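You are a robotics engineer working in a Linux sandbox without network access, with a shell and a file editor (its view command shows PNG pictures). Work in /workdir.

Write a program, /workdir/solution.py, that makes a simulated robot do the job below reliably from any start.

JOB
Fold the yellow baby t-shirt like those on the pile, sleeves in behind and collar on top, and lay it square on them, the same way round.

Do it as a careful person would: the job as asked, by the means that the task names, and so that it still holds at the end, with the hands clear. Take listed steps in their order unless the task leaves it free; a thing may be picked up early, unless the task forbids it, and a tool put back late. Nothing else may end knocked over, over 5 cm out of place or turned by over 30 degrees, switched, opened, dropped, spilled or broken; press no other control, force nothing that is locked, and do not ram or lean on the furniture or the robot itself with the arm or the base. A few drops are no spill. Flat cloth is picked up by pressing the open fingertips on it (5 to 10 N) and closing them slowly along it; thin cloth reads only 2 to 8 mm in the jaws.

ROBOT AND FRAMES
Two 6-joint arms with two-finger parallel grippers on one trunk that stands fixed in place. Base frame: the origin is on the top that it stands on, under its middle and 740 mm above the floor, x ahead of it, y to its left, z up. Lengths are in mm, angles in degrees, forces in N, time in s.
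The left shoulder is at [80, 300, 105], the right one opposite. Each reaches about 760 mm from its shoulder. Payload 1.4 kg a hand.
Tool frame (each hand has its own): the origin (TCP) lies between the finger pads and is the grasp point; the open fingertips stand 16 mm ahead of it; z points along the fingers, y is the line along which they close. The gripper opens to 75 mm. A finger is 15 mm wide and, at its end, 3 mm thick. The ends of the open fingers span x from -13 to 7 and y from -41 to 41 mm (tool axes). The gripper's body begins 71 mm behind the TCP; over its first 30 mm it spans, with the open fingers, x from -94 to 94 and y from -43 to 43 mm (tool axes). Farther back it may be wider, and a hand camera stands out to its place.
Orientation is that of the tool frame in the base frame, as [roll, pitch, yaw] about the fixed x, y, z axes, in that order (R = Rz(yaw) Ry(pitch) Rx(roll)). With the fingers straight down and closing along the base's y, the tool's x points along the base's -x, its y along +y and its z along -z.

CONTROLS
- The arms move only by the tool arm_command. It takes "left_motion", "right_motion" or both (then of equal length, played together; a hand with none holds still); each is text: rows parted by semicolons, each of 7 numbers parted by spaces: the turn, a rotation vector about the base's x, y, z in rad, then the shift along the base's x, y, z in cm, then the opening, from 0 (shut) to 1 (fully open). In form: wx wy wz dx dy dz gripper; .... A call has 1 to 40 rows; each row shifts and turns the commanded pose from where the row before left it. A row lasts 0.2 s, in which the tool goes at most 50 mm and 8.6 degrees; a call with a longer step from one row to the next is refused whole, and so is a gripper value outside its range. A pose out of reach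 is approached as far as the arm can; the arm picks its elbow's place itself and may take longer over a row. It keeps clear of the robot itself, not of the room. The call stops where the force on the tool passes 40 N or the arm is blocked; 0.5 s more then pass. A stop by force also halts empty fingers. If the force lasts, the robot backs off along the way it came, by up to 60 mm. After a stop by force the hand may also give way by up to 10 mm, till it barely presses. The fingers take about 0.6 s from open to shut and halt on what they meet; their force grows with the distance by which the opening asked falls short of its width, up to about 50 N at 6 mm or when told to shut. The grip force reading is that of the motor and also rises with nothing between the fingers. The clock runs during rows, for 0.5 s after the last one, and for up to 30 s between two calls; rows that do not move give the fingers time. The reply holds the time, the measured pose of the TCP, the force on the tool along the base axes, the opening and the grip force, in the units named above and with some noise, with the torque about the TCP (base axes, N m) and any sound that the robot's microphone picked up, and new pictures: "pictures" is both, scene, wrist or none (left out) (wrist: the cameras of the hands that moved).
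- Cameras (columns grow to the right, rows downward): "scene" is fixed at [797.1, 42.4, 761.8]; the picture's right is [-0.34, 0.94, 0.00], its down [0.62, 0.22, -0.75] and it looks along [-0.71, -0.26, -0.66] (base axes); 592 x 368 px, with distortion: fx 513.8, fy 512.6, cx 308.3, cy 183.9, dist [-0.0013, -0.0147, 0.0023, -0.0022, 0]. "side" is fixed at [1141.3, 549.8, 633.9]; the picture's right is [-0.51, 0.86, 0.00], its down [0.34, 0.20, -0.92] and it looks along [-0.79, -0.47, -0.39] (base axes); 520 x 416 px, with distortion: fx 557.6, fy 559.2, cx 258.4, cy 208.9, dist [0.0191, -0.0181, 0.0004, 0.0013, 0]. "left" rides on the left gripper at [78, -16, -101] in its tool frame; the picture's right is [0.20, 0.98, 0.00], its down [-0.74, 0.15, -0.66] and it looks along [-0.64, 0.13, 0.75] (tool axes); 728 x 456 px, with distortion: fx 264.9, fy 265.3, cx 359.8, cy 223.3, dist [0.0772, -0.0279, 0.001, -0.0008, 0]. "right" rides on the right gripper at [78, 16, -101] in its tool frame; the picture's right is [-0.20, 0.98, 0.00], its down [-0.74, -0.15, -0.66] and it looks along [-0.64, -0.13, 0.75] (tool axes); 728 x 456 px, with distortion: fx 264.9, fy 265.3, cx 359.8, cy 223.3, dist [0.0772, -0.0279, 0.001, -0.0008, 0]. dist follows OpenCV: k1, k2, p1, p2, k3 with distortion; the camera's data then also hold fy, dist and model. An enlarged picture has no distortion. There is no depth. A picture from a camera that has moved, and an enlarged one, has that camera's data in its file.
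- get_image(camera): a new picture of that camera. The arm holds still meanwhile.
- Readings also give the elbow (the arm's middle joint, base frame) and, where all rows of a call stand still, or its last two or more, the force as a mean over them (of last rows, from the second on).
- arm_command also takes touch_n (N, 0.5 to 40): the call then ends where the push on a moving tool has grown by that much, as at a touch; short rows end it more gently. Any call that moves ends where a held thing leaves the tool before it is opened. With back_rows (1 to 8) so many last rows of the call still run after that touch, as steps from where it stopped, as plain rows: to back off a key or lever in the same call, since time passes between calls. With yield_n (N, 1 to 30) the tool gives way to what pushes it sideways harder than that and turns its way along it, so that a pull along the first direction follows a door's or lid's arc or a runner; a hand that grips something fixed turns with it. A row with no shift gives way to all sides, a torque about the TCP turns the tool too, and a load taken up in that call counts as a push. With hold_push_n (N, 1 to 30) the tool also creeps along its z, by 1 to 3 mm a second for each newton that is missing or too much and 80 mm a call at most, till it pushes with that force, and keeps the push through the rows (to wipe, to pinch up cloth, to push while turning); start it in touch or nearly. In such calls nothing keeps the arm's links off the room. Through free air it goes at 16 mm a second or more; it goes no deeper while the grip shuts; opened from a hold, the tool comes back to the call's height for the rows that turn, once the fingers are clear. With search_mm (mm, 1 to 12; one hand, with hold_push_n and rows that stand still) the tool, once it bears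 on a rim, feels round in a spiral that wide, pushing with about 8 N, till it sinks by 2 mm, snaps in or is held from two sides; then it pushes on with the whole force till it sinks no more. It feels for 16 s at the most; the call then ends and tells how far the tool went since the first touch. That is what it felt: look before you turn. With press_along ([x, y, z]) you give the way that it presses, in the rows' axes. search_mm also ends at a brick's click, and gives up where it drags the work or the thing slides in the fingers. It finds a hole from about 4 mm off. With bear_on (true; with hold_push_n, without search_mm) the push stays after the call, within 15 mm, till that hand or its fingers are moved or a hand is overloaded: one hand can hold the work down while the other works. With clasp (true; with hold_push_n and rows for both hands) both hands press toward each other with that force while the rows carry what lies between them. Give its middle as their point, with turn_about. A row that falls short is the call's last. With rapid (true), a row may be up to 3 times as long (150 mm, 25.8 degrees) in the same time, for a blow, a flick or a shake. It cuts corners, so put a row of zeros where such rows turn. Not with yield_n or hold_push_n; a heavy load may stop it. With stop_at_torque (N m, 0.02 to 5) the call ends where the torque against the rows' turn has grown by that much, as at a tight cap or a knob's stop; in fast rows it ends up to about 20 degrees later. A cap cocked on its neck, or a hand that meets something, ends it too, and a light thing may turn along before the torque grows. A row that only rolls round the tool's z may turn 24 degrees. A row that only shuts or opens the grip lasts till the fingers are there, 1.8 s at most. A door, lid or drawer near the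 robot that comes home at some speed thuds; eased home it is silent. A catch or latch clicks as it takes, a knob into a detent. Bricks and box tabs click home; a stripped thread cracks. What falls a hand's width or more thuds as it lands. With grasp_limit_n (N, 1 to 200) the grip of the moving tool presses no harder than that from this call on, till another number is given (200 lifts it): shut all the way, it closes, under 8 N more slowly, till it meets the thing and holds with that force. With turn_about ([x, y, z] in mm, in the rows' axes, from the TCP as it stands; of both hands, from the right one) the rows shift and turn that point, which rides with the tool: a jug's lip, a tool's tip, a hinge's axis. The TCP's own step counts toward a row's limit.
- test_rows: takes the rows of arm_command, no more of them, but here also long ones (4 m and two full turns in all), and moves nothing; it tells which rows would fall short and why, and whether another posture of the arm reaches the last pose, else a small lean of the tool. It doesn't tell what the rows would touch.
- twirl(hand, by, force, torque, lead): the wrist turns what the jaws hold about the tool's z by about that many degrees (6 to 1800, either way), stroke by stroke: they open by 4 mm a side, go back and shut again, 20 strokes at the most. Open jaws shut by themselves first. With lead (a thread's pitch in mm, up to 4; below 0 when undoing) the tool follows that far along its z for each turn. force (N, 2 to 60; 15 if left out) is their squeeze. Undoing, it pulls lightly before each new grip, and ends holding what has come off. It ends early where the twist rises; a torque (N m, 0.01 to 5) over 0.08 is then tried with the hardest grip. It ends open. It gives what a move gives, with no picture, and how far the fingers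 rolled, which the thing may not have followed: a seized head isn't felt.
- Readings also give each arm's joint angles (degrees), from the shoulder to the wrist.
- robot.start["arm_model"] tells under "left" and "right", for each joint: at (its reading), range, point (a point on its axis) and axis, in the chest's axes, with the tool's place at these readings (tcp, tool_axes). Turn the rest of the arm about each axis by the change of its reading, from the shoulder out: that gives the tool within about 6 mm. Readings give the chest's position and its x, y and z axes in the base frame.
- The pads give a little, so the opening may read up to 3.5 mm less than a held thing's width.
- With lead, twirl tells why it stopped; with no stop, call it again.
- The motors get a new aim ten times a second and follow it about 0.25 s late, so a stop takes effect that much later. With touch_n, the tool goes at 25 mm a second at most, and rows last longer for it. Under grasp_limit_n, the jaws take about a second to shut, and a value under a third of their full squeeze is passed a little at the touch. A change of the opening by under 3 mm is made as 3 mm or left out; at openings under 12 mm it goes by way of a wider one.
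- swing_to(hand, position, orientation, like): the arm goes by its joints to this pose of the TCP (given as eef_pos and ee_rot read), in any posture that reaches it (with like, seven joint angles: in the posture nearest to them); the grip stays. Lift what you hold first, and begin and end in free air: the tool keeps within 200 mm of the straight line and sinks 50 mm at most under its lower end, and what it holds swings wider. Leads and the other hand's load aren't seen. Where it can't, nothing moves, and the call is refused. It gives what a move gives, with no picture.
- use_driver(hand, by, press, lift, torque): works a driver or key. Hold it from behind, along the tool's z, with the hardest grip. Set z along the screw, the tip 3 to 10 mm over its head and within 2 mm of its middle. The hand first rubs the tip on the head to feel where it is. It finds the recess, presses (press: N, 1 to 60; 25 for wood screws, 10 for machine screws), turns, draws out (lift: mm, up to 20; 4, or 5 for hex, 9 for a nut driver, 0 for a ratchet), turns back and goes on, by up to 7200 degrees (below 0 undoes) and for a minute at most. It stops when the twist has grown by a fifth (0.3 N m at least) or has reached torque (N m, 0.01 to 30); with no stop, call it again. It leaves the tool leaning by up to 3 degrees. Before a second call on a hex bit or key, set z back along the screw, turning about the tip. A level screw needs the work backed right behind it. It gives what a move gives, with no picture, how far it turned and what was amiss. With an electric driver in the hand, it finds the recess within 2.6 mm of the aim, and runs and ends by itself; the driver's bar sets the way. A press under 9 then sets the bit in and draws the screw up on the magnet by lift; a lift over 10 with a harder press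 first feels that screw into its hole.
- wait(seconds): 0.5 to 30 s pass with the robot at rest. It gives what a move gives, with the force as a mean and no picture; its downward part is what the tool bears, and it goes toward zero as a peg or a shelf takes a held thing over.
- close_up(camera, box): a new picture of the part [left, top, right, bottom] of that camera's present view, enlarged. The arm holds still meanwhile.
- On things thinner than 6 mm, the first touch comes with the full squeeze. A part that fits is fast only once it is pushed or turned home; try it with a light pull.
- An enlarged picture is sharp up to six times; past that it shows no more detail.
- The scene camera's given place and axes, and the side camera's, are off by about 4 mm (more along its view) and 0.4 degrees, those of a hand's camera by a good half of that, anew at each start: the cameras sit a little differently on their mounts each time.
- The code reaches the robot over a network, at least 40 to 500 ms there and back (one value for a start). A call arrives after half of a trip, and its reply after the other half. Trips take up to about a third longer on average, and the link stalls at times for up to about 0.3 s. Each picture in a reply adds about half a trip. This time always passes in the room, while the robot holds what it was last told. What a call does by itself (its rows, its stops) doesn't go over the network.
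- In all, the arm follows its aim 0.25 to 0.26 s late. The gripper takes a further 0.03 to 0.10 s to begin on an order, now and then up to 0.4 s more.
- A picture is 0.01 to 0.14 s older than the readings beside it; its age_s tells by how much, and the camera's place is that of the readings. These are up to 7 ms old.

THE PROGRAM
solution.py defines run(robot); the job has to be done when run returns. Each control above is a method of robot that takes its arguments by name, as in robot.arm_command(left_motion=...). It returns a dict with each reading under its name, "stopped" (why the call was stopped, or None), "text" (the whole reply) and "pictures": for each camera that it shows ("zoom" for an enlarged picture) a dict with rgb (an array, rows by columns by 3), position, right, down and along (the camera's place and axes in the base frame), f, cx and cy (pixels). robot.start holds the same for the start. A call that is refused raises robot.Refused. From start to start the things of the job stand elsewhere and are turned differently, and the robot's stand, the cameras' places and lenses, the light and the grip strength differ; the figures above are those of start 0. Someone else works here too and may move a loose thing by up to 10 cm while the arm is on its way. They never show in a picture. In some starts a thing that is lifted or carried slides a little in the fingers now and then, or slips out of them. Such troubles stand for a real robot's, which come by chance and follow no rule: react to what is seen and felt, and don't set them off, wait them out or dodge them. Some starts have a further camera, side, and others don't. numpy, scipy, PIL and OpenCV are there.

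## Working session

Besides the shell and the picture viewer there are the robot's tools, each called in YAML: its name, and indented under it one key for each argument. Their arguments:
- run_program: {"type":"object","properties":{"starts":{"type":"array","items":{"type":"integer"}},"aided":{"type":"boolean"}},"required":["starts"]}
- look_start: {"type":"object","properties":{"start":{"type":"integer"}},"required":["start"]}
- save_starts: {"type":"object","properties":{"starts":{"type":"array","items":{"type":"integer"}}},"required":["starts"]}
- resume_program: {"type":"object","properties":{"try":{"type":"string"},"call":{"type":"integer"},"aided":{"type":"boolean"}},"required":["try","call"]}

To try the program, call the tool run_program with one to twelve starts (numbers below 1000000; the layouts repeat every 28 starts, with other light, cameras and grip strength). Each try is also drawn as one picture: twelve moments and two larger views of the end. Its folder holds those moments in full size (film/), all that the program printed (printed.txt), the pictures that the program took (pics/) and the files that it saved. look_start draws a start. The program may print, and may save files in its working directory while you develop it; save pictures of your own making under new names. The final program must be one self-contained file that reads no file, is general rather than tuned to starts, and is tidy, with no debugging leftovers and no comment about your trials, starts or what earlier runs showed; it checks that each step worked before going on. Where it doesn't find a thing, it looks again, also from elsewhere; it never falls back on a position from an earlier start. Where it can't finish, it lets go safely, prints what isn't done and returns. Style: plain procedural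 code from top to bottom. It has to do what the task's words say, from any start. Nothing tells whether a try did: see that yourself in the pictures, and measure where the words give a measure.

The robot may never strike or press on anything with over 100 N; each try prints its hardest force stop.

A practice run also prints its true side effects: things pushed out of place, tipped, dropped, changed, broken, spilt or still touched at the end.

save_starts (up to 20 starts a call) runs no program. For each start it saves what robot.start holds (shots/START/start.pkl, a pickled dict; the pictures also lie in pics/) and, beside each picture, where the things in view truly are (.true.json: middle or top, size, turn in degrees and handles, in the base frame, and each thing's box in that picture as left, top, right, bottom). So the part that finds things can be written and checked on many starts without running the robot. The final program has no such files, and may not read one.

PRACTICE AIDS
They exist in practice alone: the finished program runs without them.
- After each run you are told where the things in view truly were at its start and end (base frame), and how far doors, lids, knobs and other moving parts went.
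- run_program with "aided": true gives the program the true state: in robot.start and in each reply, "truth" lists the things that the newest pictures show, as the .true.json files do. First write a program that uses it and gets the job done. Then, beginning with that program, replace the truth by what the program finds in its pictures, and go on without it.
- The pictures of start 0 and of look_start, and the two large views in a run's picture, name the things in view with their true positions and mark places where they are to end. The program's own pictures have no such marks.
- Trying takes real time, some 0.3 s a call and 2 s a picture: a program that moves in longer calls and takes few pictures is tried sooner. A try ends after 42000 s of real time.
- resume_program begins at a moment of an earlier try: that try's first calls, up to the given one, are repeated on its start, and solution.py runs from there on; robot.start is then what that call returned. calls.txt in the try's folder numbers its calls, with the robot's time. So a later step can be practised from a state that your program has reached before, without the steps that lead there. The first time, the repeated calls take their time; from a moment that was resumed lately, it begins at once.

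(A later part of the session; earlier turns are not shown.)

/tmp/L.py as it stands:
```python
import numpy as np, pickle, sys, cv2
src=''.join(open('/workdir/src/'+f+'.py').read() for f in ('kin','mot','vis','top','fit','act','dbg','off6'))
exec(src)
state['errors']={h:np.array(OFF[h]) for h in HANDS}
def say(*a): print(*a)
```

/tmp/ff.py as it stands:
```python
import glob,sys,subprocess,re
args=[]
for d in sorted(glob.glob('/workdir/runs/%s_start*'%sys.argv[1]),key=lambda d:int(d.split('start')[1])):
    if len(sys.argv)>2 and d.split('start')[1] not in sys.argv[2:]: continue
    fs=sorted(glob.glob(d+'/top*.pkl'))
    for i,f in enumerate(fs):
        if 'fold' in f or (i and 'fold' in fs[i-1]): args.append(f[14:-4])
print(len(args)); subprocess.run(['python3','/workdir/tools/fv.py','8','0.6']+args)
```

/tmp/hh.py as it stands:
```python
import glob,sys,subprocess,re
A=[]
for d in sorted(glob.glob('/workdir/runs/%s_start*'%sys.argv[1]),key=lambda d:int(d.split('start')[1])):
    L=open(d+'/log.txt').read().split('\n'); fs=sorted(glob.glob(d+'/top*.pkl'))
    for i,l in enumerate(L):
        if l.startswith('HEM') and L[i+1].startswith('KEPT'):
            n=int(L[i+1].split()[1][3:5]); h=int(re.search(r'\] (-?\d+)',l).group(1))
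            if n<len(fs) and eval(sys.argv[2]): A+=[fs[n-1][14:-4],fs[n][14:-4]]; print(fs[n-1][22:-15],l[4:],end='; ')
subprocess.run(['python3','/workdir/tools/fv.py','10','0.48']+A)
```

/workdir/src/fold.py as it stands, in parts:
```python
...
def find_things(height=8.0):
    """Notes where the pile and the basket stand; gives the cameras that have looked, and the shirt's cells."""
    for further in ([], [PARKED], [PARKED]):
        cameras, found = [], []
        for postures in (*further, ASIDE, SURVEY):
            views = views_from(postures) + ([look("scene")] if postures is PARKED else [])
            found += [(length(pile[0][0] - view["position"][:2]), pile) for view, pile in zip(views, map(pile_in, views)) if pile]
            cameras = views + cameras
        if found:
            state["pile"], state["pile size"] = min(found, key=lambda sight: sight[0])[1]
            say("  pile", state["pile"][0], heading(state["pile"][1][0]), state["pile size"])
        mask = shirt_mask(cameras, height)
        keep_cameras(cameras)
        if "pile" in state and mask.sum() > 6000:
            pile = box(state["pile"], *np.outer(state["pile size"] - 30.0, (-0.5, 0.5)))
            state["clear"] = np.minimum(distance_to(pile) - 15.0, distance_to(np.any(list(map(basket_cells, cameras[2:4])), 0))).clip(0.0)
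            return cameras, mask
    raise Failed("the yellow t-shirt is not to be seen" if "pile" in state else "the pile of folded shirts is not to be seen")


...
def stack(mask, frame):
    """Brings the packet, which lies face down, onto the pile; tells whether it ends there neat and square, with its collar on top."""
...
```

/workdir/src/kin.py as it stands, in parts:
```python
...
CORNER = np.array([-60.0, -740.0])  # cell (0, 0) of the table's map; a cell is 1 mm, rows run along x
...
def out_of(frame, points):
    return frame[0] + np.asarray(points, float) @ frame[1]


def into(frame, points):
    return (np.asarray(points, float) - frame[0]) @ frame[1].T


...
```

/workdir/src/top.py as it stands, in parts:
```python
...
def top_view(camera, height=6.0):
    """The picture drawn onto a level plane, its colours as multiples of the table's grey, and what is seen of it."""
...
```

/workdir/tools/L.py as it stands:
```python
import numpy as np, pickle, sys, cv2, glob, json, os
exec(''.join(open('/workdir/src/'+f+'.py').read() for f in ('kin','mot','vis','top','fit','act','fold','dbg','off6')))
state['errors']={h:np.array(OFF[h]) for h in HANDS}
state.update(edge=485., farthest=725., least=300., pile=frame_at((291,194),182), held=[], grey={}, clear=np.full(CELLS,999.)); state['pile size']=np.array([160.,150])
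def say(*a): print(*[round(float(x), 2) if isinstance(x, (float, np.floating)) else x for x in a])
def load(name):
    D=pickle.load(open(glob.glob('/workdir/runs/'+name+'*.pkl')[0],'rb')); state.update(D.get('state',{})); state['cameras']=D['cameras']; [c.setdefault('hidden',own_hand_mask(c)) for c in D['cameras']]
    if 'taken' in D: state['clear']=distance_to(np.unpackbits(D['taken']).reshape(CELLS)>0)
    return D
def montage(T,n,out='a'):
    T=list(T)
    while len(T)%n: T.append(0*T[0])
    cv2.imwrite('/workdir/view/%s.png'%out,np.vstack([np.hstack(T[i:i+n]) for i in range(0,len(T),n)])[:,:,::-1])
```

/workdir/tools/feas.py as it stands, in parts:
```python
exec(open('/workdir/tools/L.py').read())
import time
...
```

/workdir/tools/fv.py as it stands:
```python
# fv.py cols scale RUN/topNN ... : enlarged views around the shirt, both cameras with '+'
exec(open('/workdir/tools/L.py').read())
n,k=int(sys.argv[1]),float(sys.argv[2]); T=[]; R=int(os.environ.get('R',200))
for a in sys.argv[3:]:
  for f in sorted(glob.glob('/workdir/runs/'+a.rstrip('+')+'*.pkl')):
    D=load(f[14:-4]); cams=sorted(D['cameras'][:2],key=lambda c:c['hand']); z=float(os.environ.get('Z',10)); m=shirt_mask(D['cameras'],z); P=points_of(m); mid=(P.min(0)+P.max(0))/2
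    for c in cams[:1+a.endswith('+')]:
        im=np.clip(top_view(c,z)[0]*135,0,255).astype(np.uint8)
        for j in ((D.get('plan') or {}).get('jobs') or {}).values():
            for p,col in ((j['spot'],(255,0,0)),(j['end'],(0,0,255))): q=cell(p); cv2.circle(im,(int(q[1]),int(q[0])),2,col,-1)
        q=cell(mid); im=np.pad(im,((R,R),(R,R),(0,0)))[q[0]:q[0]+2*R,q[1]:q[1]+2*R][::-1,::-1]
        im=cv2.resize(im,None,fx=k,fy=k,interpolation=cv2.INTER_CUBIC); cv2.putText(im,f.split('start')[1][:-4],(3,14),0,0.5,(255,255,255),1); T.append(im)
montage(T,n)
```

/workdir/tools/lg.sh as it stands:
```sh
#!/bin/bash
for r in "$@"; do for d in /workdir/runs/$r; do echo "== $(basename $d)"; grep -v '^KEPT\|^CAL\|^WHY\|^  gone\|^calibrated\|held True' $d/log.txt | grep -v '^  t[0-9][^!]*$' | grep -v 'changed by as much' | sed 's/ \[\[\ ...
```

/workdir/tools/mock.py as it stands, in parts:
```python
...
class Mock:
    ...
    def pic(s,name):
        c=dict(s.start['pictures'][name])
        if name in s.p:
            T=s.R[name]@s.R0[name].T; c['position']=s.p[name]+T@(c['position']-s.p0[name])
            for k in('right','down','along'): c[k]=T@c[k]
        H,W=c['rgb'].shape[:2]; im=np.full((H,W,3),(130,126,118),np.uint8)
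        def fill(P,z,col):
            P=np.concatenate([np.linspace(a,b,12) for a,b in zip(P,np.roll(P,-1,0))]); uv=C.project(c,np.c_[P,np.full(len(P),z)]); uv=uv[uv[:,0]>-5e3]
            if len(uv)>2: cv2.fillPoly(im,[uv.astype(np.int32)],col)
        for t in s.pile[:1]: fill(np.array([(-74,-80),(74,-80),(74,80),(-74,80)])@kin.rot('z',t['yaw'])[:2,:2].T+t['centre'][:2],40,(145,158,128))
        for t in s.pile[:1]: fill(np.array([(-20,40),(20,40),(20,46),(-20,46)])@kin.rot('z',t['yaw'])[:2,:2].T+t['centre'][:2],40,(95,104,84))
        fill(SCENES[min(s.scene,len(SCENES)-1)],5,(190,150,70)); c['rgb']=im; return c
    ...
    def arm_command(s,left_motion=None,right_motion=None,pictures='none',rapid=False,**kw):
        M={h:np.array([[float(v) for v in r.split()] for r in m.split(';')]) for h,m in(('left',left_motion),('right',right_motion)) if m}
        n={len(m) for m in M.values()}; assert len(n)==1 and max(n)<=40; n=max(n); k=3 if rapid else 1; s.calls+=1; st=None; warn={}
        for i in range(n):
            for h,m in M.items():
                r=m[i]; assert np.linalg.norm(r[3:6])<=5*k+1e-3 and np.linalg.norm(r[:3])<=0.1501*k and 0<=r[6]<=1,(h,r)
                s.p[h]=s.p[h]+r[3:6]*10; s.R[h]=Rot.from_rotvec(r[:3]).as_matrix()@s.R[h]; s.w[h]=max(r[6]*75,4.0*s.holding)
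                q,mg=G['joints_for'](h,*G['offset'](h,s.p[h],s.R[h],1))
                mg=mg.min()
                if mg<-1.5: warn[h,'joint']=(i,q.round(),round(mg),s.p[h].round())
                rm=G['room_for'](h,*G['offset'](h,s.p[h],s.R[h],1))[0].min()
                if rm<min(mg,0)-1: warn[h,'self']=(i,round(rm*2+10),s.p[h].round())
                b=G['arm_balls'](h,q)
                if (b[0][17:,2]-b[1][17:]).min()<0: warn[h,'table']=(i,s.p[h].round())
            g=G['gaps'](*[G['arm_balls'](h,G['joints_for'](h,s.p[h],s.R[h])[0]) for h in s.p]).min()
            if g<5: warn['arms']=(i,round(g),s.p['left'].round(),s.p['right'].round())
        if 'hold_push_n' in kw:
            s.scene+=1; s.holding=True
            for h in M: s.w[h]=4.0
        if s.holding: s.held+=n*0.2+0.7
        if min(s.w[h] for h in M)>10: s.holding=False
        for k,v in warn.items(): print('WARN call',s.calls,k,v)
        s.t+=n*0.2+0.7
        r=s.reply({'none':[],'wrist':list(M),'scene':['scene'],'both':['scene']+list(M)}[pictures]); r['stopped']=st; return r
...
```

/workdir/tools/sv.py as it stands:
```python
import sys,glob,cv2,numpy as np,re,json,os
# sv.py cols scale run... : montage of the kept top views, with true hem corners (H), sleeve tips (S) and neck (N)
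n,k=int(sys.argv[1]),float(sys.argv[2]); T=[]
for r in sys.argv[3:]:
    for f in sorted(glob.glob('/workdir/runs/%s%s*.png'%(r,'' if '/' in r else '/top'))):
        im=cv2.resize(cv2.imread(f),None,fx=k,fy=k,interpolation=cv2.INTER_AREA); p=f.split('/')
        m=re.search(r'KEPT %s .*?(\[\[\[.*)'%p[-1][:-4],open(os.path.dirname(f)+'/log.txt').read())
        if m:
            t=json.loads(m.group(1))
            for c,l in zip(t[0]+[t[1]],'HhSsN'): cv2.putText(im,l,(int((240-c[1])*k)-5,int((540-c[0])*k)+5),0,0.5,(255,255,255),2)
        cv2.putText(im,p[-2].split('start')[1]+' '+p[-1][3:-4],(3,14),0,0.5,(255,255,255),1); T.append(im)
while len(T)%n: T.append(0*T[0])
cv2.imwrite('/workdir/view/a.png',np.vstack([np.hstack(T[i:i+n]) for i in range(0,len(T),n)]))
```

run_program:
  starts: [1,2,3,4,5,7,9,11,12,14,22,26]
  aided: true

```text
start 1: the program ran to its end; ended at 475 s after 137 calls; force stops 0; side effects: none; picture: runs/059_start1/film.png
truly, at the start (base frame, mm): baby t-shirt middle [275.0, -188.0, 28.0], its own corners (two of the hem, then the upper outer ends) [[289.0, -161.0, 1.0], [252.0, -150.0, 1.0], [228.0, -229.0, 1.0], [308.0, -94.0, 24.0]], the middle of its top edge [350.0, -219.0, 8.0], 25% lying open; folded baby t-shirt middle [275.0, 183.0, 30.0], turned 97.0 degrees; folded baby t-shirt middle [278.0, 181.0, 10.0], turned 94.0 degrees
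truly, at the end (base frame, mm): baby t-shirt middle [263.0, -137.0, 4.0], its own corners (two of the hem, then the upper outer ends) [[174.0, 70.0, 13.0], [310.0, -110.0, 14.0], [191.0, -355.0, 7.0], [421.0, -21.0, 4.0]], the middle of its top edge [364.0, -228.0, 2.0], 73% lying open
Not done: the shirt has not come out neatly folded, after many tries

start 2: the program ran to its end; ended at 458 s after 138 calls; force stops 0; side effects: none; picture: runs/059_start2/film.png
truly, at the start (base frame, mm): baby t-shirt middle [227.0, -150.0, 28.0], its own corners (two of the hem, then the upper outer ends) [[257.0, -142.0, 1.0], [240.0, -108.0, 1.0], [166.0, -145.0, 1.0], [319.0, -110.0, 24.0]], the middle of its top edge [257.0, -226.0, 8.0], 25% lying open; folded baby t-shirt middle [259.0, 213.0, 30.0], turned 91.0 degrees; folded baby t-shirt middle [262.0, 211.0, 10.0], turned 88.0 degrees
truly, at the end (base frame, mm): baby t-shirt middle [311.0, -72.0, 5.0], its own corners (two of the hem, then the upper outer ends) [[141.0, -167.0, 28.0], [154.0, 57.0, 19.0], [401.0, 103.0, 1.0], [389.0, -184.0, 1.0]], the middle of its top edge [468.0, -90.0, 2.0], 87% lying open
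Not done: the shirt has not come out neatly folded, after many tries

start 3: the program ran to its end; ended at 404 s after 142 calls; force stops 0; side effects: none; picture: runs/059_start3/film.png
truly, at the start (base frame, mm): baby t-shirt middle [311.0, -202.0, 28.0], its own corners (two of the hem, then the upper outer ends) [[334.0, -182.0, 1.0], [304.0, -158.0, 1.0], [252.0, -223.0, 1.0], [377.0, -127.0, 24.0]], the middle of its top edge [369.0, -258.0, 8.0], 25% lying open; folded baby t-shirt middle [320.0, 184.0, 30.0], turned 92.0 degrees; folded baby t-shirt middle [323.0, 181.0, 10.0], turned 89.0 degrees
truly, at the end (base frame, mm): baby t-shirt middle [340.0, -38.0, 10.0], its own corners (two of the hem, then the upper outer ends) [[174.0, -82.0, 20.0], [164.0, -6.0, 16.0], [385.0, 6.0, 31.0], [415.0, -73.0, 20.0]], the middle of its top edge [497.0, -37.0, 2.0], 48% lying open; folded baby t-shirt middle [320.0, 184.0, 30.0], turned 92.0 degrees
Not done: the shirt has not come out neatly folded, after many tries

start 4: the program ran to its end; ended at 418 s after 145 calls; force stops 0; side effects: none; picture: runs/059_start4/film.png
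truly, at the start (base frame, mm): baby t-shirt middle [229.0, -179.0, 28.0], its own corners (two of the hem, then the upper outer ends) [[258.0, -170.0, 1.0], [240.0, -137.0, 1.0], [167.0, -174.0, 1.0], [320.0, -138.0, 24.0]], the middle of its top edge [259.0, -254.0, 8.0], 25% lying open; folded baby t-shirt middle [232.0, 225.0, 30.0], turned 95.0 degrees; folded baby t-shirt middle [236.0, 223.0, 10.0], turned 93.0 degrees
truly, at the end (base frame, mm): baby t-shirt middle [354.0, -31.0, 18.0], its own corners (two of the hem, then the upper outer ends) [[410.0, -59.0, 28.0], [404.0, -24.0, 17.0], [348.0, 41.0, 19.0], [358.0, -68.0, 24.0]], the middle of its top edge [459.0, -17.0, 1.0], 28% lying open
Not done: the shirt has not come out neatly folded, after many tries

start 5: the program ran to its end; ended at 450 s after 144 calls; force stops 0; side effects: none; picture: runs/059_start5/film.png
truly, at the start (base frame, mm): baby t-shirt middle [190.0, -110.0, 28.0], its own corners (two of the hem, then the upper outer ends) [[212.0, -88.0, 1.0], [180.0, -67.0, 1.0], [134.0, -135.0, 1.0], [250.0, -30.0, 24.0]], the middle of its top edge [253.0, -161.0, 8.0], 25% lying open; folded baby t-shirt middle [239.0, 199.0, 30.0], turned 91.0 degrees; folded baby t-shirt middle [242.0, 196.0, 10.0], turned 89.0 degrees
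truly, at the end (base frame, mm): baby t-shirt middle [301.0, -86.0, 6.0], its own corners (two of the hem, then the upper outer ends) [[126.0, -204.0, 23.0], [148.0, 26.0, 20.0], [393.0, 91.0, 11.0], [306.0, -196.0, 2.0]], the middle of its top edge [459.0, -94.0, -11.0], 84% lying open
Not done: the shirt has not come out neatly folded, after many tries

start 7: the program ran to its end; ended at 389 s after 135 calls; force stops 0; side effects: none; picture: runs/059_start7/film.png
truly, at the start (base frame, mm): baby t-shirt middle [222.0, -182.0, 28.0], its own corners (two of the hem, then the upper outer ends) [[193.0, -193.0, 1.0], [214.0, -225.0, 1.0], [284.0, -182.0, 1.0], [135.0, -231.0, 24.0]], the middle of its top edge [185.0, -110.0, 8.0], 25% lying open; shallow wash basket middle [421.0, 227.0, 28.0], turned -82.0 degrees; folded baby t-shirt middle [125.0, -557.0, 30.0], turned -89.0 degrees; folded baby t-shirt middle [121.0, -555.0, 10.0], turned -91.0 degrees
truly, at the end (base frame, mm): baby t-shirt middle [273.0, -132.0, 4.0], its own corners (two of the hem, then the upper outer ends) [[447.0, -256.0, 3.0], [445.0, -10.0, 9.0], [187.0, 71.0, 9.0], [189.0, -335.0, 8.0]], the middle of its top edge [124.0, -133.0, 2.0], 97% lying open
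Not done: the shirt has not come out neatly folded, after many tries

start 9: the program ran to its end; ended at 382 s after 140 calls; force stops 0; side effects: none; picture: runs/059_start9/film.png
truly, at the start (base frame, mm): baby t-shirt middle [275.0, -191.0, 28.0], its own corners (two of the hem, then the upper outer ends) [[300.0, -172.0, 1.0], [271.0, -147.0, 1.0], [216.0, -209.0, 1.0], [345.0, -119.0, 24.0]], the middle of its top edge [332.0, -249.0, 8.0], 25% lying open; folded baby t-shirt middle [288.0, 192.0, 30.0], turned 90.0 degrees; folded baby t-shirt middle [292.0, 189.0, 10.0], turned 87.0 degrees
truly, at the end (base frame, mm): baby t-shirt middle [215.0, -162.0, 8.0], its own corners (two of the hem, then the upper outer ends) [[188.0, 62.0, 18.0], [354.0, -100.0, 3.0], [253.0, -344.0, 4.0], [236.0, -152.0, 8.0]], the middle of its top edge [232.0, -285.0, 16.0], 49% lying open
Not done: the shirt has not come out neatly folded, after many tries

start 11: the program ran to its end; ended at 427 s after 151 calls; force stops 0; side effects: none; picture: runs/059_start11/film.png
truly, at the start (base frame, mm): baby t-shirt middle [274.0, -42.0, 28.0], its own corners (two of the hem, then the upper outer ends) [[299.0, -23.0, 1.0], [270.0, 2.0, 1.0], [214.0, -59.0, 1.0], [345.0, 29.0, 24.0]], the middle of its top edge [329.0, -101.0, 8.0], 25% lying open; folded baby t-shirt middle [244.0, 263.0, 30.0], turned 98.0 degrees; folded baby t-shirt middle [248.0, 261.0, 10.0], turned 95.0 degrees
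truly, at the end (base frame, mm): baby t-shirt middle [342.0, -46.0, 9.0], its own corners (two of the hem, then the upper outer ends) [[175.0, -148.0, 14.0], [172.0, 22.0, 12.0], [384.0, 35.0, 17.0], [458.0, -145.0, 14.0]], the middle of its top edge [497.0, -27.0, 4.0], 68% lying open
Not done: the shirt has not come out neatly folded, after many tries

start 12: the program ran to its end; ended at 429 s after 147 calls; force stops 0; side effects: none; picture: runs/059_start12/film.png
truly, at the start (base frame, mm): baby t-shirt middle [194.0, -146.0, 28.0], its own corners (two of the hem, then the upper outer ends) [[225.0, -142.0, 1.0], [212.0, -106.0, 1.0], [134.0, -131.0, 1.0], [290.0, -119.0, 24.0]], the middle of its top edge [213.0, -225.0, 8.0], 25% lying open; folded baby t-shirt middle [224.0, 141.0, 30.0], turned 90.0 degrees; folded baby t-shirt middle [227.0, 138.0, 10.0], turned 88.0 degrees
truly, at the end (base frame, mm): baby t-shirt middle [267.0, -139.0, 5.0], its own corners (two of the hem, then the upper outer ends) [[192.0, -326.0, 24.0], [303.0, -180.0, 1.0], [206.0, 51.0, 19.0], [439.0, -215.0, 5.0]], the middle of its top edge [361.0, -32.0, 2.0], 71% lying open
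Not done: the shirt has not come out neatly folded, after many tries

start 14: the program ran to its end; ended at 384 s after 134 calls; force stops 0; side effects: none; picture: runs/059_start14/film.png
truly, at the start (base frame, mm): baby t-shirt middle [211.0, -153.0, 28.0], its own corners (two of the hem, then the upper outer ends) [[189.0, -175.0, 1.0], [222.0, -195.0, 1.0], [266.0, -125.0, 1.0], [153.0, -235.0, 24.0]], the middle of its top edge [146.0, -104.0, 8.0], 25% lying open; shallow wash basket middle [395.0, 307.0, 28.0], turned -76.0 degrees; folded baby t-shirt middle [186.0, -504.0, 30.0], turned -82.0 degrees; folded baby t-shirt middle [182.0, -502.0, 10.0], turned -85.0 degrees
truly, at the end (base frame, mm): baby t-shirt middle [274.0, -25.0, 6.0], its own corners (two of the hem, then the upper outer ends) [[177.0, -224.0, 10.0], [411.0, -165.0, 9.0], [415.0, 104.0, 7.0], [267.0, 17.0, 2.0]], the middle of its top edge [204.0, 107.0, 2.0], 76% lying open
Not done: the shirt has not come out neatly folded, after many tries

start 22: the program ran to its end; ended at 446 s after 142 calls; force stops 0; side effects: none; picture: runs/059_start22/film.png
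truly, at the start (base frame, mm): baby t-shirt middle [273.0, -189.0, 28.0], its own corners (two of the hem, then the upper outer ends) [[303.0, -181.0, 1.0], [285.0, -147.0, 1.0], [212.0, -185.0, 1.0], [364.0, -148.0, 24.0]], the middle of its top edge [305.0, -264.0, 8.0], 25% lying open; folded baby t-shirt middle [279.0, 180.0, 30.0], turned 96.0 degrees; folded baby t-shirt middle [283.0, 177.0, 10.0], turned 93.0 degrees
truly, at the end (base frame, mm): baby t-shirt middle [355.0, -115.0, 6.0], its own corners (two of the hem, then the upper outer ends) [[171.0, -216.0, 11.0], [182.0, -57.0, 17.0], [462.0, -55.0, 19.0], [404.0, -259.0, 1.0]], the middle of its top edge [507.0, -119.0, 2.0], 77% lying open; folded baby t-shirt middle [279.0, 180.0, 30.0], turned 96.0 degrees
Not done: the shirt has not come out neatly folded, after many tries

start 26: the program ran to its end; ended at 389 s after 138 calls; force stops 0; side effects: none; picture: runs/059_start26/film.png
truly, at the start (base frame, mm): baby t-shirt middle [232.0, -226.0, 28.0], its own corners (two of the hem, then the upper outer ends) [[259.0, -211.0, 1.0], [234.0, -182.0, 1.0], [171.0, -236.0, 1.0], [311.0, -164.0, 24.0]], the middle of its top edge [280.0, -291.0, 8.0], 25% lying open; folded baby t-shirt middle [328.0, 161.0, 30.0], turned 92.0 degrees; folded baby t-shirt middle [331.0, 159.0, 10.0], turned 89.0 degrees
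truly, at the end (base frame, mm): baby t-shirt middle [264.0, -135.0, 7.0], its own corners (two of the hem, then the upper outer ends) [[360.0, 41.0, 2.0], [448.0, -197.0, 10.0], [251.0, -318.0, 10.0], [221.0, 25.0, 6.0]], the middle of its top edge [241.0, -187.0, 6.0], 69% lying open; folded baby t-shirt middle [326.0, 162.0, 30.0], turned 92.0 degrees
Not done: the shirt has not come out neatly folded, after many tries
```

```bash
cd /workdir; grep -h END runs/059*/log.txt | tr '\n' ' '; python3 tools/sv.py 7 0.4 059_start1 059_start2 059_start3
```

```text
END 14 3184 END 14 2955 END 14 2984 END 14 2843 END 14 3025 END 14 2935 END 14 2810 END 14 2362 END 14 2890 END 14 3055 END 14 2686 END 14 2764 
```

View /workdir/view/a.png

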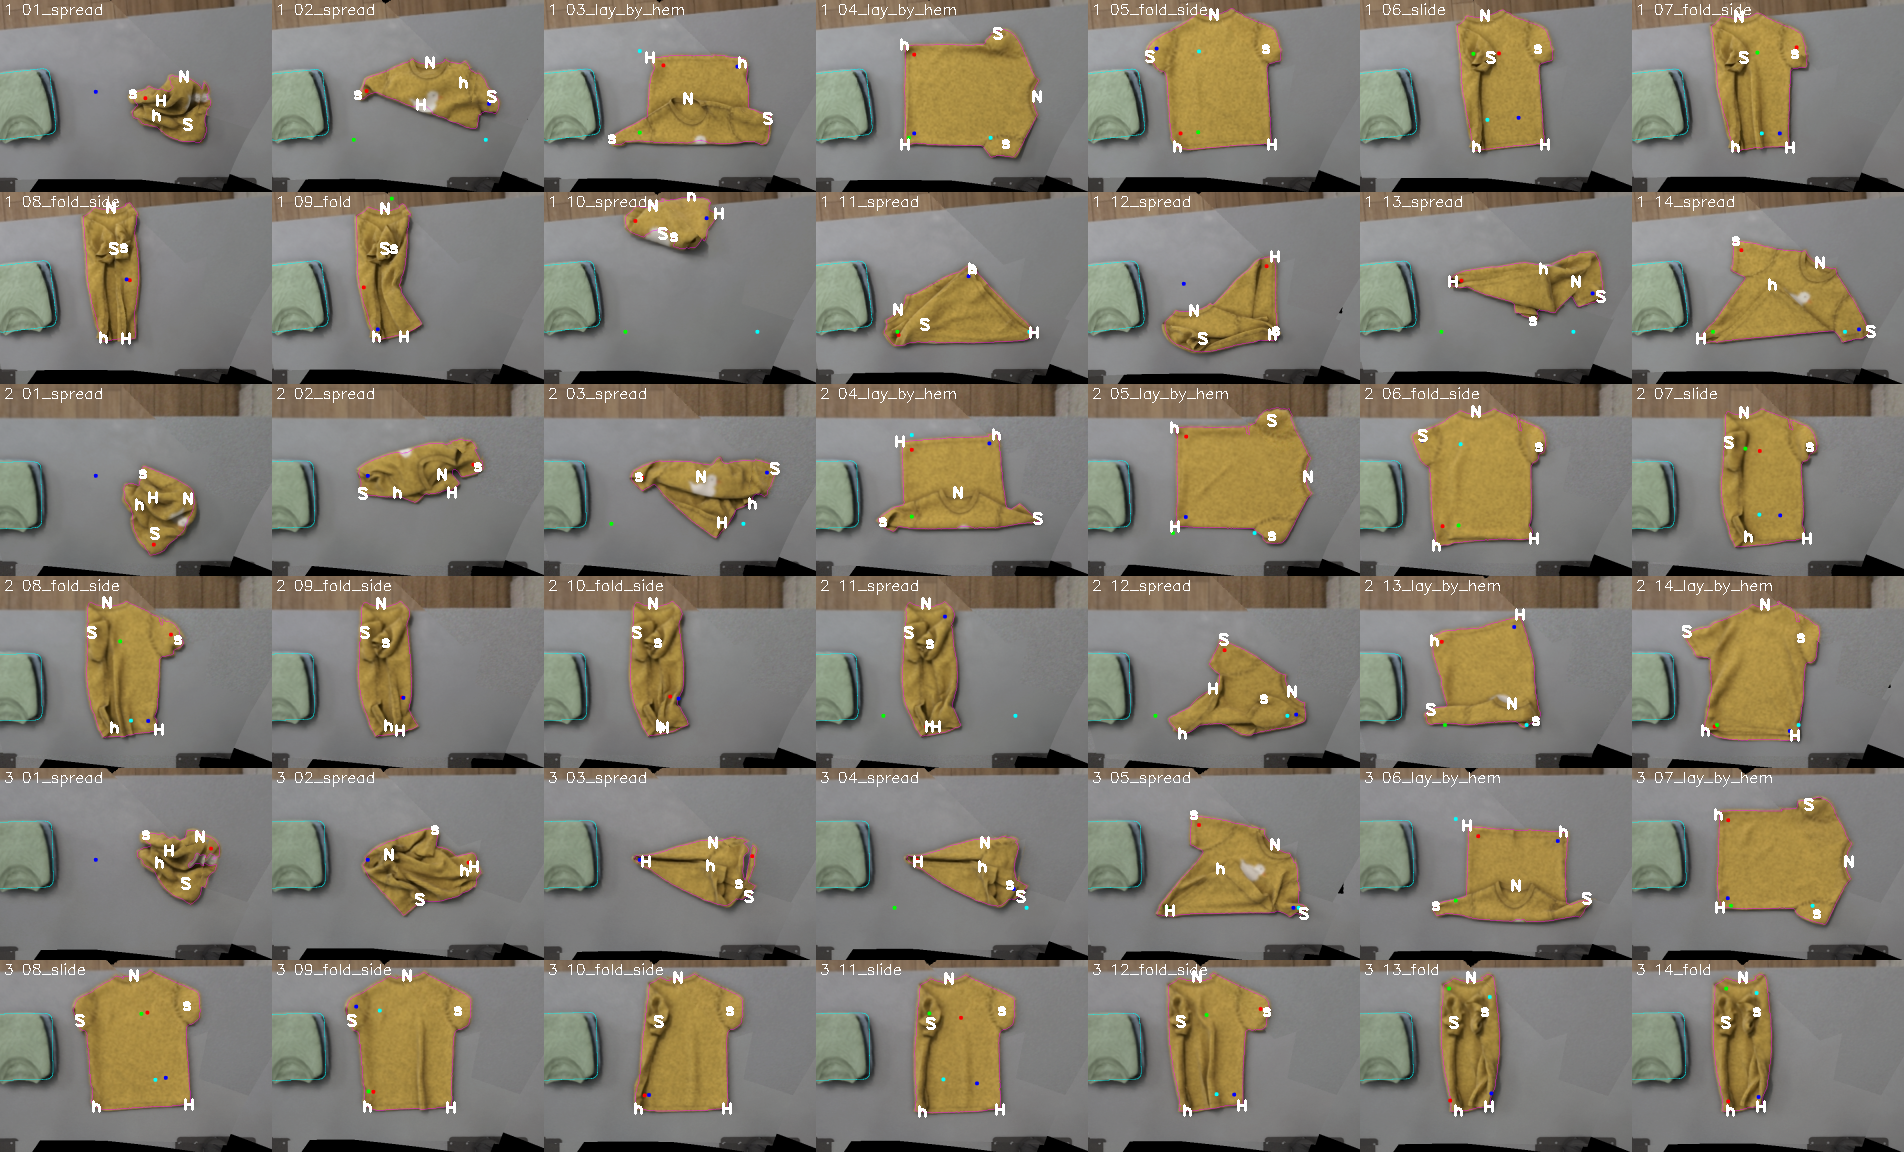

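```bash
cd /workdir; sed -i "s/if 'fold' in f or (i and 'fold' in fs\[i-1\])/if re.search('fold|slide|stack',f+fs[max(i-1,0)])/" /tmp/ff.py; cp /tmp/ff.py /tmp/hh.py tools/; R=195 Z=10 python3 tools/ff.py 059 4 5 7 9 11 12 14 22 26; W=150 tools/lg.sh '059*' | grep -v 'pile\|SPREAD\|EDGE' | grep 'SIDE\|held\|edges\|==\|flat\|SLIDE\|MOVED\|MISS\|!!' | sed "s/('left', /l/; s/('right', /r/; s/[')]//g; s/\.\([] ]\)/\1/g; s/  */ /g" | head -150
```

```text
43
== 059_start1
 flat? [ 399 -147] -176 widths [232 244 250 307] short [ 93 111 102 103 82] sleeves [170 229]
 flat? [304 16] -91 widths [246 248 251 250] short [-7 -2 -5 -5 -1] sleeves [164 156]
 flat? [173 -96] 4 widths [246 250 251 250] short [-0 -0 -0 -0 -4] sleeves [172 164]
SIDE 1.0 [lbody, rsleeve]
 held excess -7.77 [69, 71, 72, 68] pull 0.0
 edges [169 -99] 5.1 [56 59 64 68 67 66 67] [124 124 125 125 130 162 153]
SLIDE [170 -20]
 edges [167 -28] -0.6 [19 28 42 53 58 63 67] [125 124 125 126 128 166 158]
SIDE -1.0 [rbody, lsleeve]
 held excess -22.56 [65, 62, 59, 45] pull 0.0
 edges [295 4] -10.2 [ 20 30 40 53 41 -40 -40] [107 102 94 78 73 55 55]
SIDE -1.0 [lbody]
 edges [301 10] -12.9 [ 19 30 40 54 37 -42 -42] [92 88 86 76 71 56 56]
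== 059_start11
 flat? [391 -83] -175 widths [243 243 248 332] short [101 126 116 113 91] sleeves [179 223]
 flat? [312 24] -92 widths [247 251 254 254] short [-7 -4 -3 -2 2] sleeves [173 162]
 flat? [166 -49] 3 widths [250 252 252 253] short [-0 -0 -0 -0 -0] sleeves [199 169]
SIDE 1.0 [lbody, rsleeve]
 held excess -14.52 [70, 68, 64, 59] pull 0.0
 edges [164 -50] 5.1 [53 64 65 59 59 59 54] [126 125 126 127 169 163 153]
SIDE -1.0 [rbody, lsleeve]
 held excess -12.2 [57, 55, 67, 75] pull 0.0
 edges [172 -53] 2.2 [52 64 65 58 59 59 53] [65 64 62 60 53 58 74]
 edges [173 -54] 1.7 [53 65 67 60 61 62 57] [64 63 60 59 51 55 72]
 flat? [255 106] -75 widths [228 232 236 247] short [ 4 9 5 11 10] sleeves [176 164]
 flat? [172 -32] 1 widths [240 242 243 243] short [-0 -0 -0 -0 -0] sleeves [153 157]
SIDE 1.0 [lbody, rsleeve]
 held excess 12.09 [62, 81, 97, 91] pull 0.0
 held excess -2.1 [57, 58, 85, 84] pull 20.55
 edges [172 -30] 0.5 [63 70 76 73 67 73 72] [122 121 120 122 122 143 155]
SIDE -1.0 [lbody, rsleeve]
== 059_start12
 flat? [ 403 -116] -175 widths [253 252 251 251] short [74 92 80 88 65] sleeves [197 194]
 flat? [295 16] -89 widths [251 251 251 254] short [-8 -7 -9 -9 -5] sleeves [128 167]
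 flat? [ 147 -133] 5 widths [249 253 252 252] short [0 0 0 0 0] sleeves [191 191]
SLIDE [ 120 -135]
 edges [ 135 -129] -2.9 [125 127 127 125 167 189 163] [124 126 126 127 157 177 175]
SIDE 1.0 [lbody, rsleeve]
 held excess -12.47 [64, 65, 66, 65] pull 0.0
 edges [ 136 -125] -0.3 [60 50 51 45 52 52 51] [124 126 126 127 169 196 178]
 flat? [ 122 -119] -6 widths [222 230 233 230] short [ 7 -0 0 0 0] sleeves [167 140]
MISSED left
MISSED left
MISSED left
== 059_start14
 flat? [166 -50] -1 widths [252 249 246 245] short [-14 -12 -11 -0 2] sleeves [176 199]
SIDE 1.0 [lbody, rsleeve]
 held excess -34.88 [54, 56, 61, 12] pull 0.0
 edges [161 -54] 1.0 [58 65 66 62 62 60 59] [126 125 123 123 168 197 158]
SLIDE [170 -20]
 edges [166 -29] -0.1 [36 48 51 51 54 55 55] [126 124 123 123 172 204 160]
SIDE -1.0 [lbody, rsleeve]
 held excess -13.21 [70, 68, 66, 60] pull 0.0
 edges [166 -29] -0.2 [37 48 50 50 54 55 54] [80 77 80 84 81 80 73]
== 059_start2
 flat? [403 -96] -176 widths [243 245 248 252] short [ 84 102 91 99 75] sleeves [208 193]
 flat? [307 16] -91 widths [249 250 251 253] short [-3 -8 -6 -3 -9] sleeves [176 164]
 flat? [148 -68] 2 widths [239 249 250 250] short [-0 -0 0 0 0] sleeves [165 167]
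SIDE 1.0 [lbody, rsleeve]
 held excess -8.2 [72, 80, 67, 62] pull 0.0
 edges [135 -73] 5.6 [61 68 74 74 67 59 52] [121 122 126 127 140 173 160]
SLIDE [142 -20]
 edges [138 -30] -0.4 [23 37 47 54 52 53 52] [124 121 125 127 131 186 168]
SIDE -1.0 [rbody, lsleeve]
 held excess -16.72 [68, 64, 59, 61] pull 0.0
 edges [213 -2] -11.9 [ 24 38 46 54 60 67 -19] [101 97 88 75 61 54 33]
SIDE -1.0 [lbody]
 edges [213 -0] -12.3 [ 23 37 45 53 60 67 -18] [101 95 91 78 62 54 32]
SIDE -1.0 [lbody]
 edges [208 0] -12.7 [ 24 37 45 53 60 69 -17] [107 98 94 79 62 52 31]
 flat? [131 -61] -4 widths [235 232 232 232] short [-0 -0 -0 0 8] sleeves [187 148]
== 059_start22
 flat? [ 399 -121] -176 widths [240 249 252 255] short [77 95 86 94 71] sleeves [209 198]
 flat? [302 28] -88 widths [250 252 252 253] short [ -7 -10 -8 -9 -13] sleeves [159 156]
 flat? [ 171 -103] 4 widths [251 251 252 253] short [ -0 -0 -0 -0 -13] sleeves [175 158]
SIDE 1.0 [lbody, rsleeve]
 held excess -22.98 [30, 30, 70, 65] pull 0.0
 edges [ 169 -106] 5.6 [68 72 73 73 72 67 61] [127 125 125 126 129 155 140]
SLIDE [170 -20]
 edges [166 -28] -0.9 [21 32 41 51 58 58 60] [126 125 124 126 126 180 162]
SIDE -1.0 [rbody, lsleeve]
 held excess -12.28 [70, 66, 60, 71] pull 0.0
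 edges [282 4] -11.3 [ 21 33 44 51 56 -25 -25] [115 107 94 78 61 46 46]
SIDE -1.0 [lbody]
 edges [296 9] -13.6 [ 19 33 42 50 55 -30 -30] [88 93 88 75 59 47 47]
 flat? [162 -96] -4 widths [222 208 210 197] short [-3 5 -0 21 15] sleeves [145 153]
 flat? [182 -95] -3 widths [249 249 250 249] short [-0 -0 -0 0 -0] sleeves [144 176]
SIDE 1.0 [rbody, lsleeve]
 held excess -2.56 [81, 82, 84, 60] pull 0.0
 edges [179 -95] -2.3 [79 82 85 85 85 88 91] [125 124 125 127 138 172 158]
SLIDE [170 -20]
== 059_start26
 flat? [ 411 -125] -176 widths [247 250 253 256] short [68 87 77 86 63] sleeves [202 199]
 flat? [314 22] -91 widths [246 252 255 256] short [-10 -8 -8 -10 -7] sleeves [155 169]
 flat? [ 179 -128] 2 widths [248 252 253 254] short [-12 -11 -10 -8 -9] sleeves [153 172]
SIDE 1.0 [rbody, lsleeve]
 held excess -21.41 [65, 64, 65, 41] pull 0.0
 edges [ 174 -129] 3.1 [72 71 71 70 68 67 67] [126 125 126 128 163 171 159]
SLIDE [170 -20]
 edges [171 -26] -1.0 [13 22 30 38 42 49 55] [126 125 125 127 175 179 165]
SIDE -1.0 [rbody, lsleeve]
 held excess -14.91 [63, 62, 64, 63] pull 0.0
 edges [435 58] -74.4 [-81 45 37 26 30 30 30] [282 287 272 90 16 16 16]
SIDE -1.0 [lbody]
 edges [570 91] -122.1 [ -4 21 34 31 47 -12 -12] [ 32 63 111 113 77 52 52]
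SIDE -1.0 [rbody]
 edges [542 59] -116.2 [-11 29 35 29 31 31 31] [133 138 122 81 59 59 59]
 flat? [409 -87] -167 widths [249 244 239 288] short [81 95 80 84 57] sleeves [192 161]
== 059_start3
MISSED right
MISSED right
MISSED right
 flat? [ 385 -156] 178 widths [247 244 245 247] short [76 96 89 97 80] sleeves [184 203]
 flat? [312 23] -91 widths [243 245 244 243] short [-1 -3 -3 -6 -5] sleeves [157 160]
 flat? [ 171 -115] 4 widths [245 246 246 246] short [-13 -0 -11 -6 -5] sleeves [154 162]
SLIDE [170 -90]
 edges [168 -86] -1.7 [ 96 99 103 109 129 146 126] [123 121 122 122 128 164 161]
SIDE 1.0 [lbody, rsleeve]
 held excess -15.84 [72, 78, 78, 30] pull 0.0
 edges [163 -98] 1.1 [107 104 95 90 84 78 71] [123 122 122 122 130 163 161]
SIDE 1.0 [rbody]
 edges [ 159 -100] 1.7 [89 88 89 88 83 79 74] [123 123 122 122 127 163 162]
SLIDE [170 -20]
 edges [166 -23] -1.9 [34 43 53 62 66 69 70] [124 122 121 123 125 182 175]
SIDE -1.0 [rbody, lsleeve]
 held excess -11.42 [69, 66, 66, 67] pull 0.0
 edges [217 -4] -8.0 [ 31 43 54 61 66 70 -15] [92 93 92 86 77 66 55]
 edges [213 -29] -5.4 [54 65 73 79 82 83 59] [69 71 71 68 60 50 42]
MISSED right left
 t388.9 real2332 n4 r [186 -98 128] lag[0 0 0] F[ 0 1 -2] w48.1/0 | l [166 23 108] lag[0 0 0] F[ 0 -2 1] w47.9/0 !! left hand out of reach, appro
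MISSED right left
 t391.3 real2337 n4 r [187 -98 159] lag[0 0 0] F[-2 1 -2] w48.1/0 | l [165 23 135] lag[0 0 0] F[ 0 -1 -1] w47.9/0 !! left hand out of reach, appro
MISSED right left
 edges [212 -36] -0.8 [58 66 71 73 73 72 51] [64 68 72 72 68 62 56]
== 059_start4
 t85.2 real564 n18 r [ 181 -306 29] lag[0 0 0] F[3 1 1] w56.0/0 | l [180 76 27] lag[0 0 0] F[ 1 -1 -2] w55.5/0 !! right hand out of reach, appro
 flat? [405 -91] -176 widths [248 249 253 255] short [ 80 100 90 98 75] sleeves [199 201]
 flat? [311 21] -89 widths [249 251 252 253] short [ -7 -7 -8 -6 -12] sleeves [168 163]
 flat? [143 -44] 1 widths [251 254 254 255] short [-0 -0 -0 -0 -0] sleeves [178 171]
SIDE 1.0 [lbody, rsleeve]
 held excess -11.08 [70, 69, 68, 64] pull 0.0
 edges [141 -43] 1.5 [50 57 65 70 70 67 60] [125 126 127 129 132 172 155]
 flat? [125 -38] -1 widths [239 240 241 242] short [30 9 -0 -0 -0] sleeves [167 142]
 flat? [148 -53] 2 widths [229 237 240 242] short [ 0 0 0 0 -0] sleeves [175 149]
 flat? [141 -38] 3 widths [249 249 247 246] short [ 0 0 -0 -0 -0] sleeves [165 159]
SIDE 1.0 [lbody, rsleeve]
 held excess -23.93 [68, 67, 69, 26] pull 0.0
 edges [137 -38] 3.3 [59 67 69 69 71 69 66] [126 124 123 119 156 156 128]
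SIDE -1.0 [rbody, lsleeve]
```

View /workdir/view/a.png

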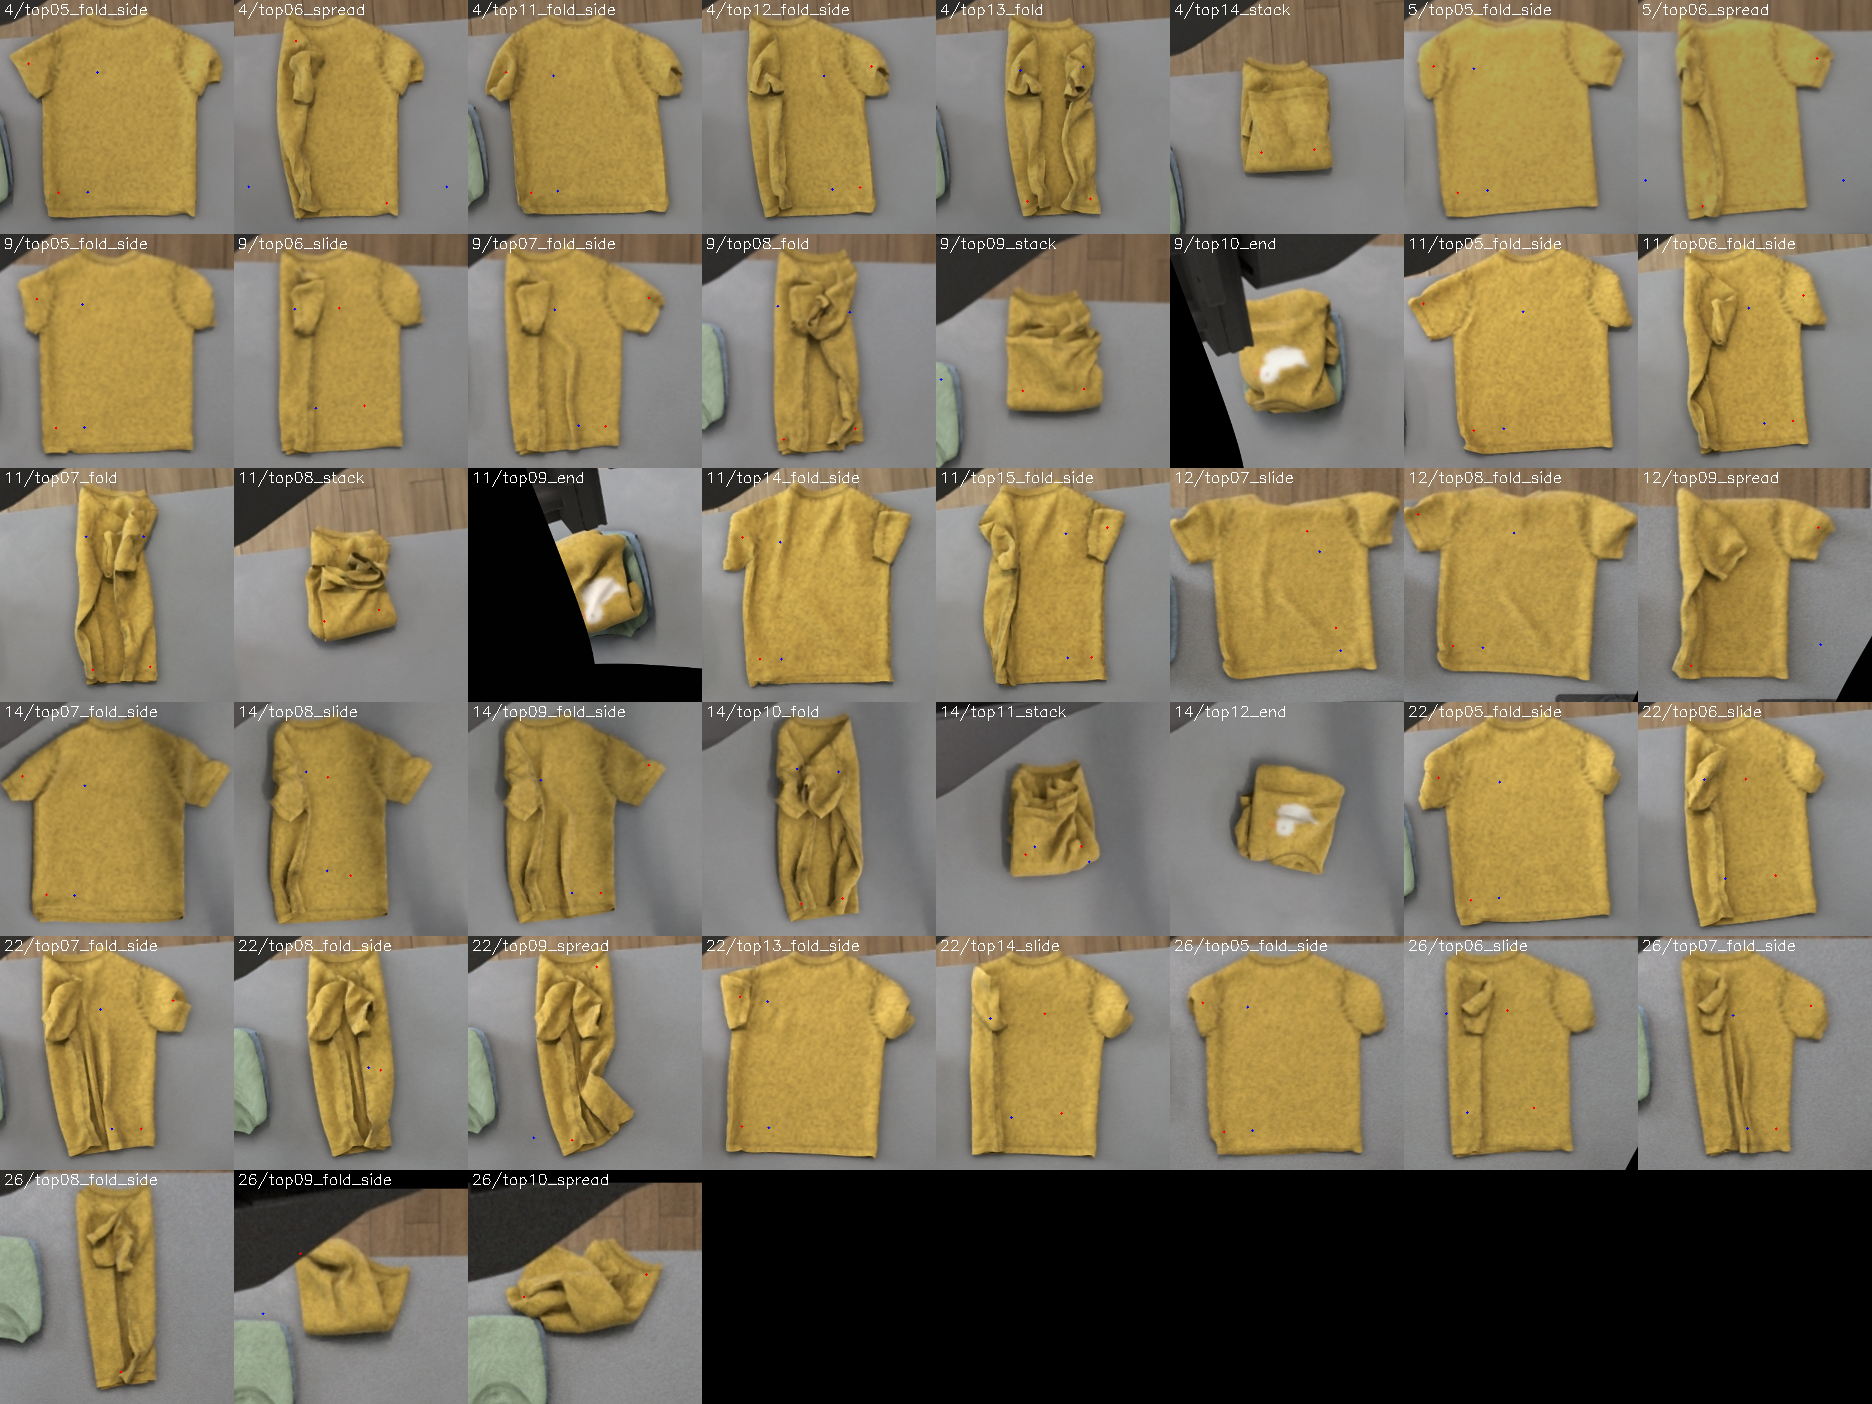

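```bash
cd /workdir; cat > tools/hv.py <<'E'
# hv.py RUN/heldNN ... : both hand cameras while the flap is held, in the shirt's frame
exec(open('/workdir/tools/L.py').read())
T=[]
for a in sys.argv[1:]:
  for f in sorted(glob.glob('/workdir/runs/'+a+'*.pkl')):
    D=load(f[14:-4]); fr=D['frame']; s=D['side']
    for c in D['cameras']:
        rgb,seen=top_view(c,float(os.environ.get('Z',20))); im=np.clip(rgb*135*(0.55+0.45*seen[...,None]),0,255).astype(np.uint8)
        U,V=np.meshgrid(np.arange(340,-30,-1.),np.arange(150,-150,-1.),indexing='ij'); P=(out_of(fr,np.stack([U,V],-1))-CORNER).astype(np.float32)
        im=cv2.remap(im,P[...,1],P[...,0],1); im[::3,int(150-s*76)]=(255,0,0)
        q=into(fr,c['position'][:2]); cv2.circle(im,(int(150-q[1]),int(np.clip(340-q[0],0,369))),4,(0,0,255),-1)
        cv2.putText(im,f.split('start')[1][:-4]+c['hand'][0],(3,14),0,0.5,(255,255,255),1); T.append(cv2.resize(im,None,fx=.75,fy=.75,interpolation=cv2.INTER_AREA))
montage(T,8)
E
python3 tools/hv.py 059_start1/held05 059_start11/held05 059_start11/held06 059_start4/held 059_start22/held05 059_start22/held13 059_start26/held05 059_start14/held 059_start12/held 059_start11/held14 059_start5/held 059_start9/held05
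```

```text
(no output)
```

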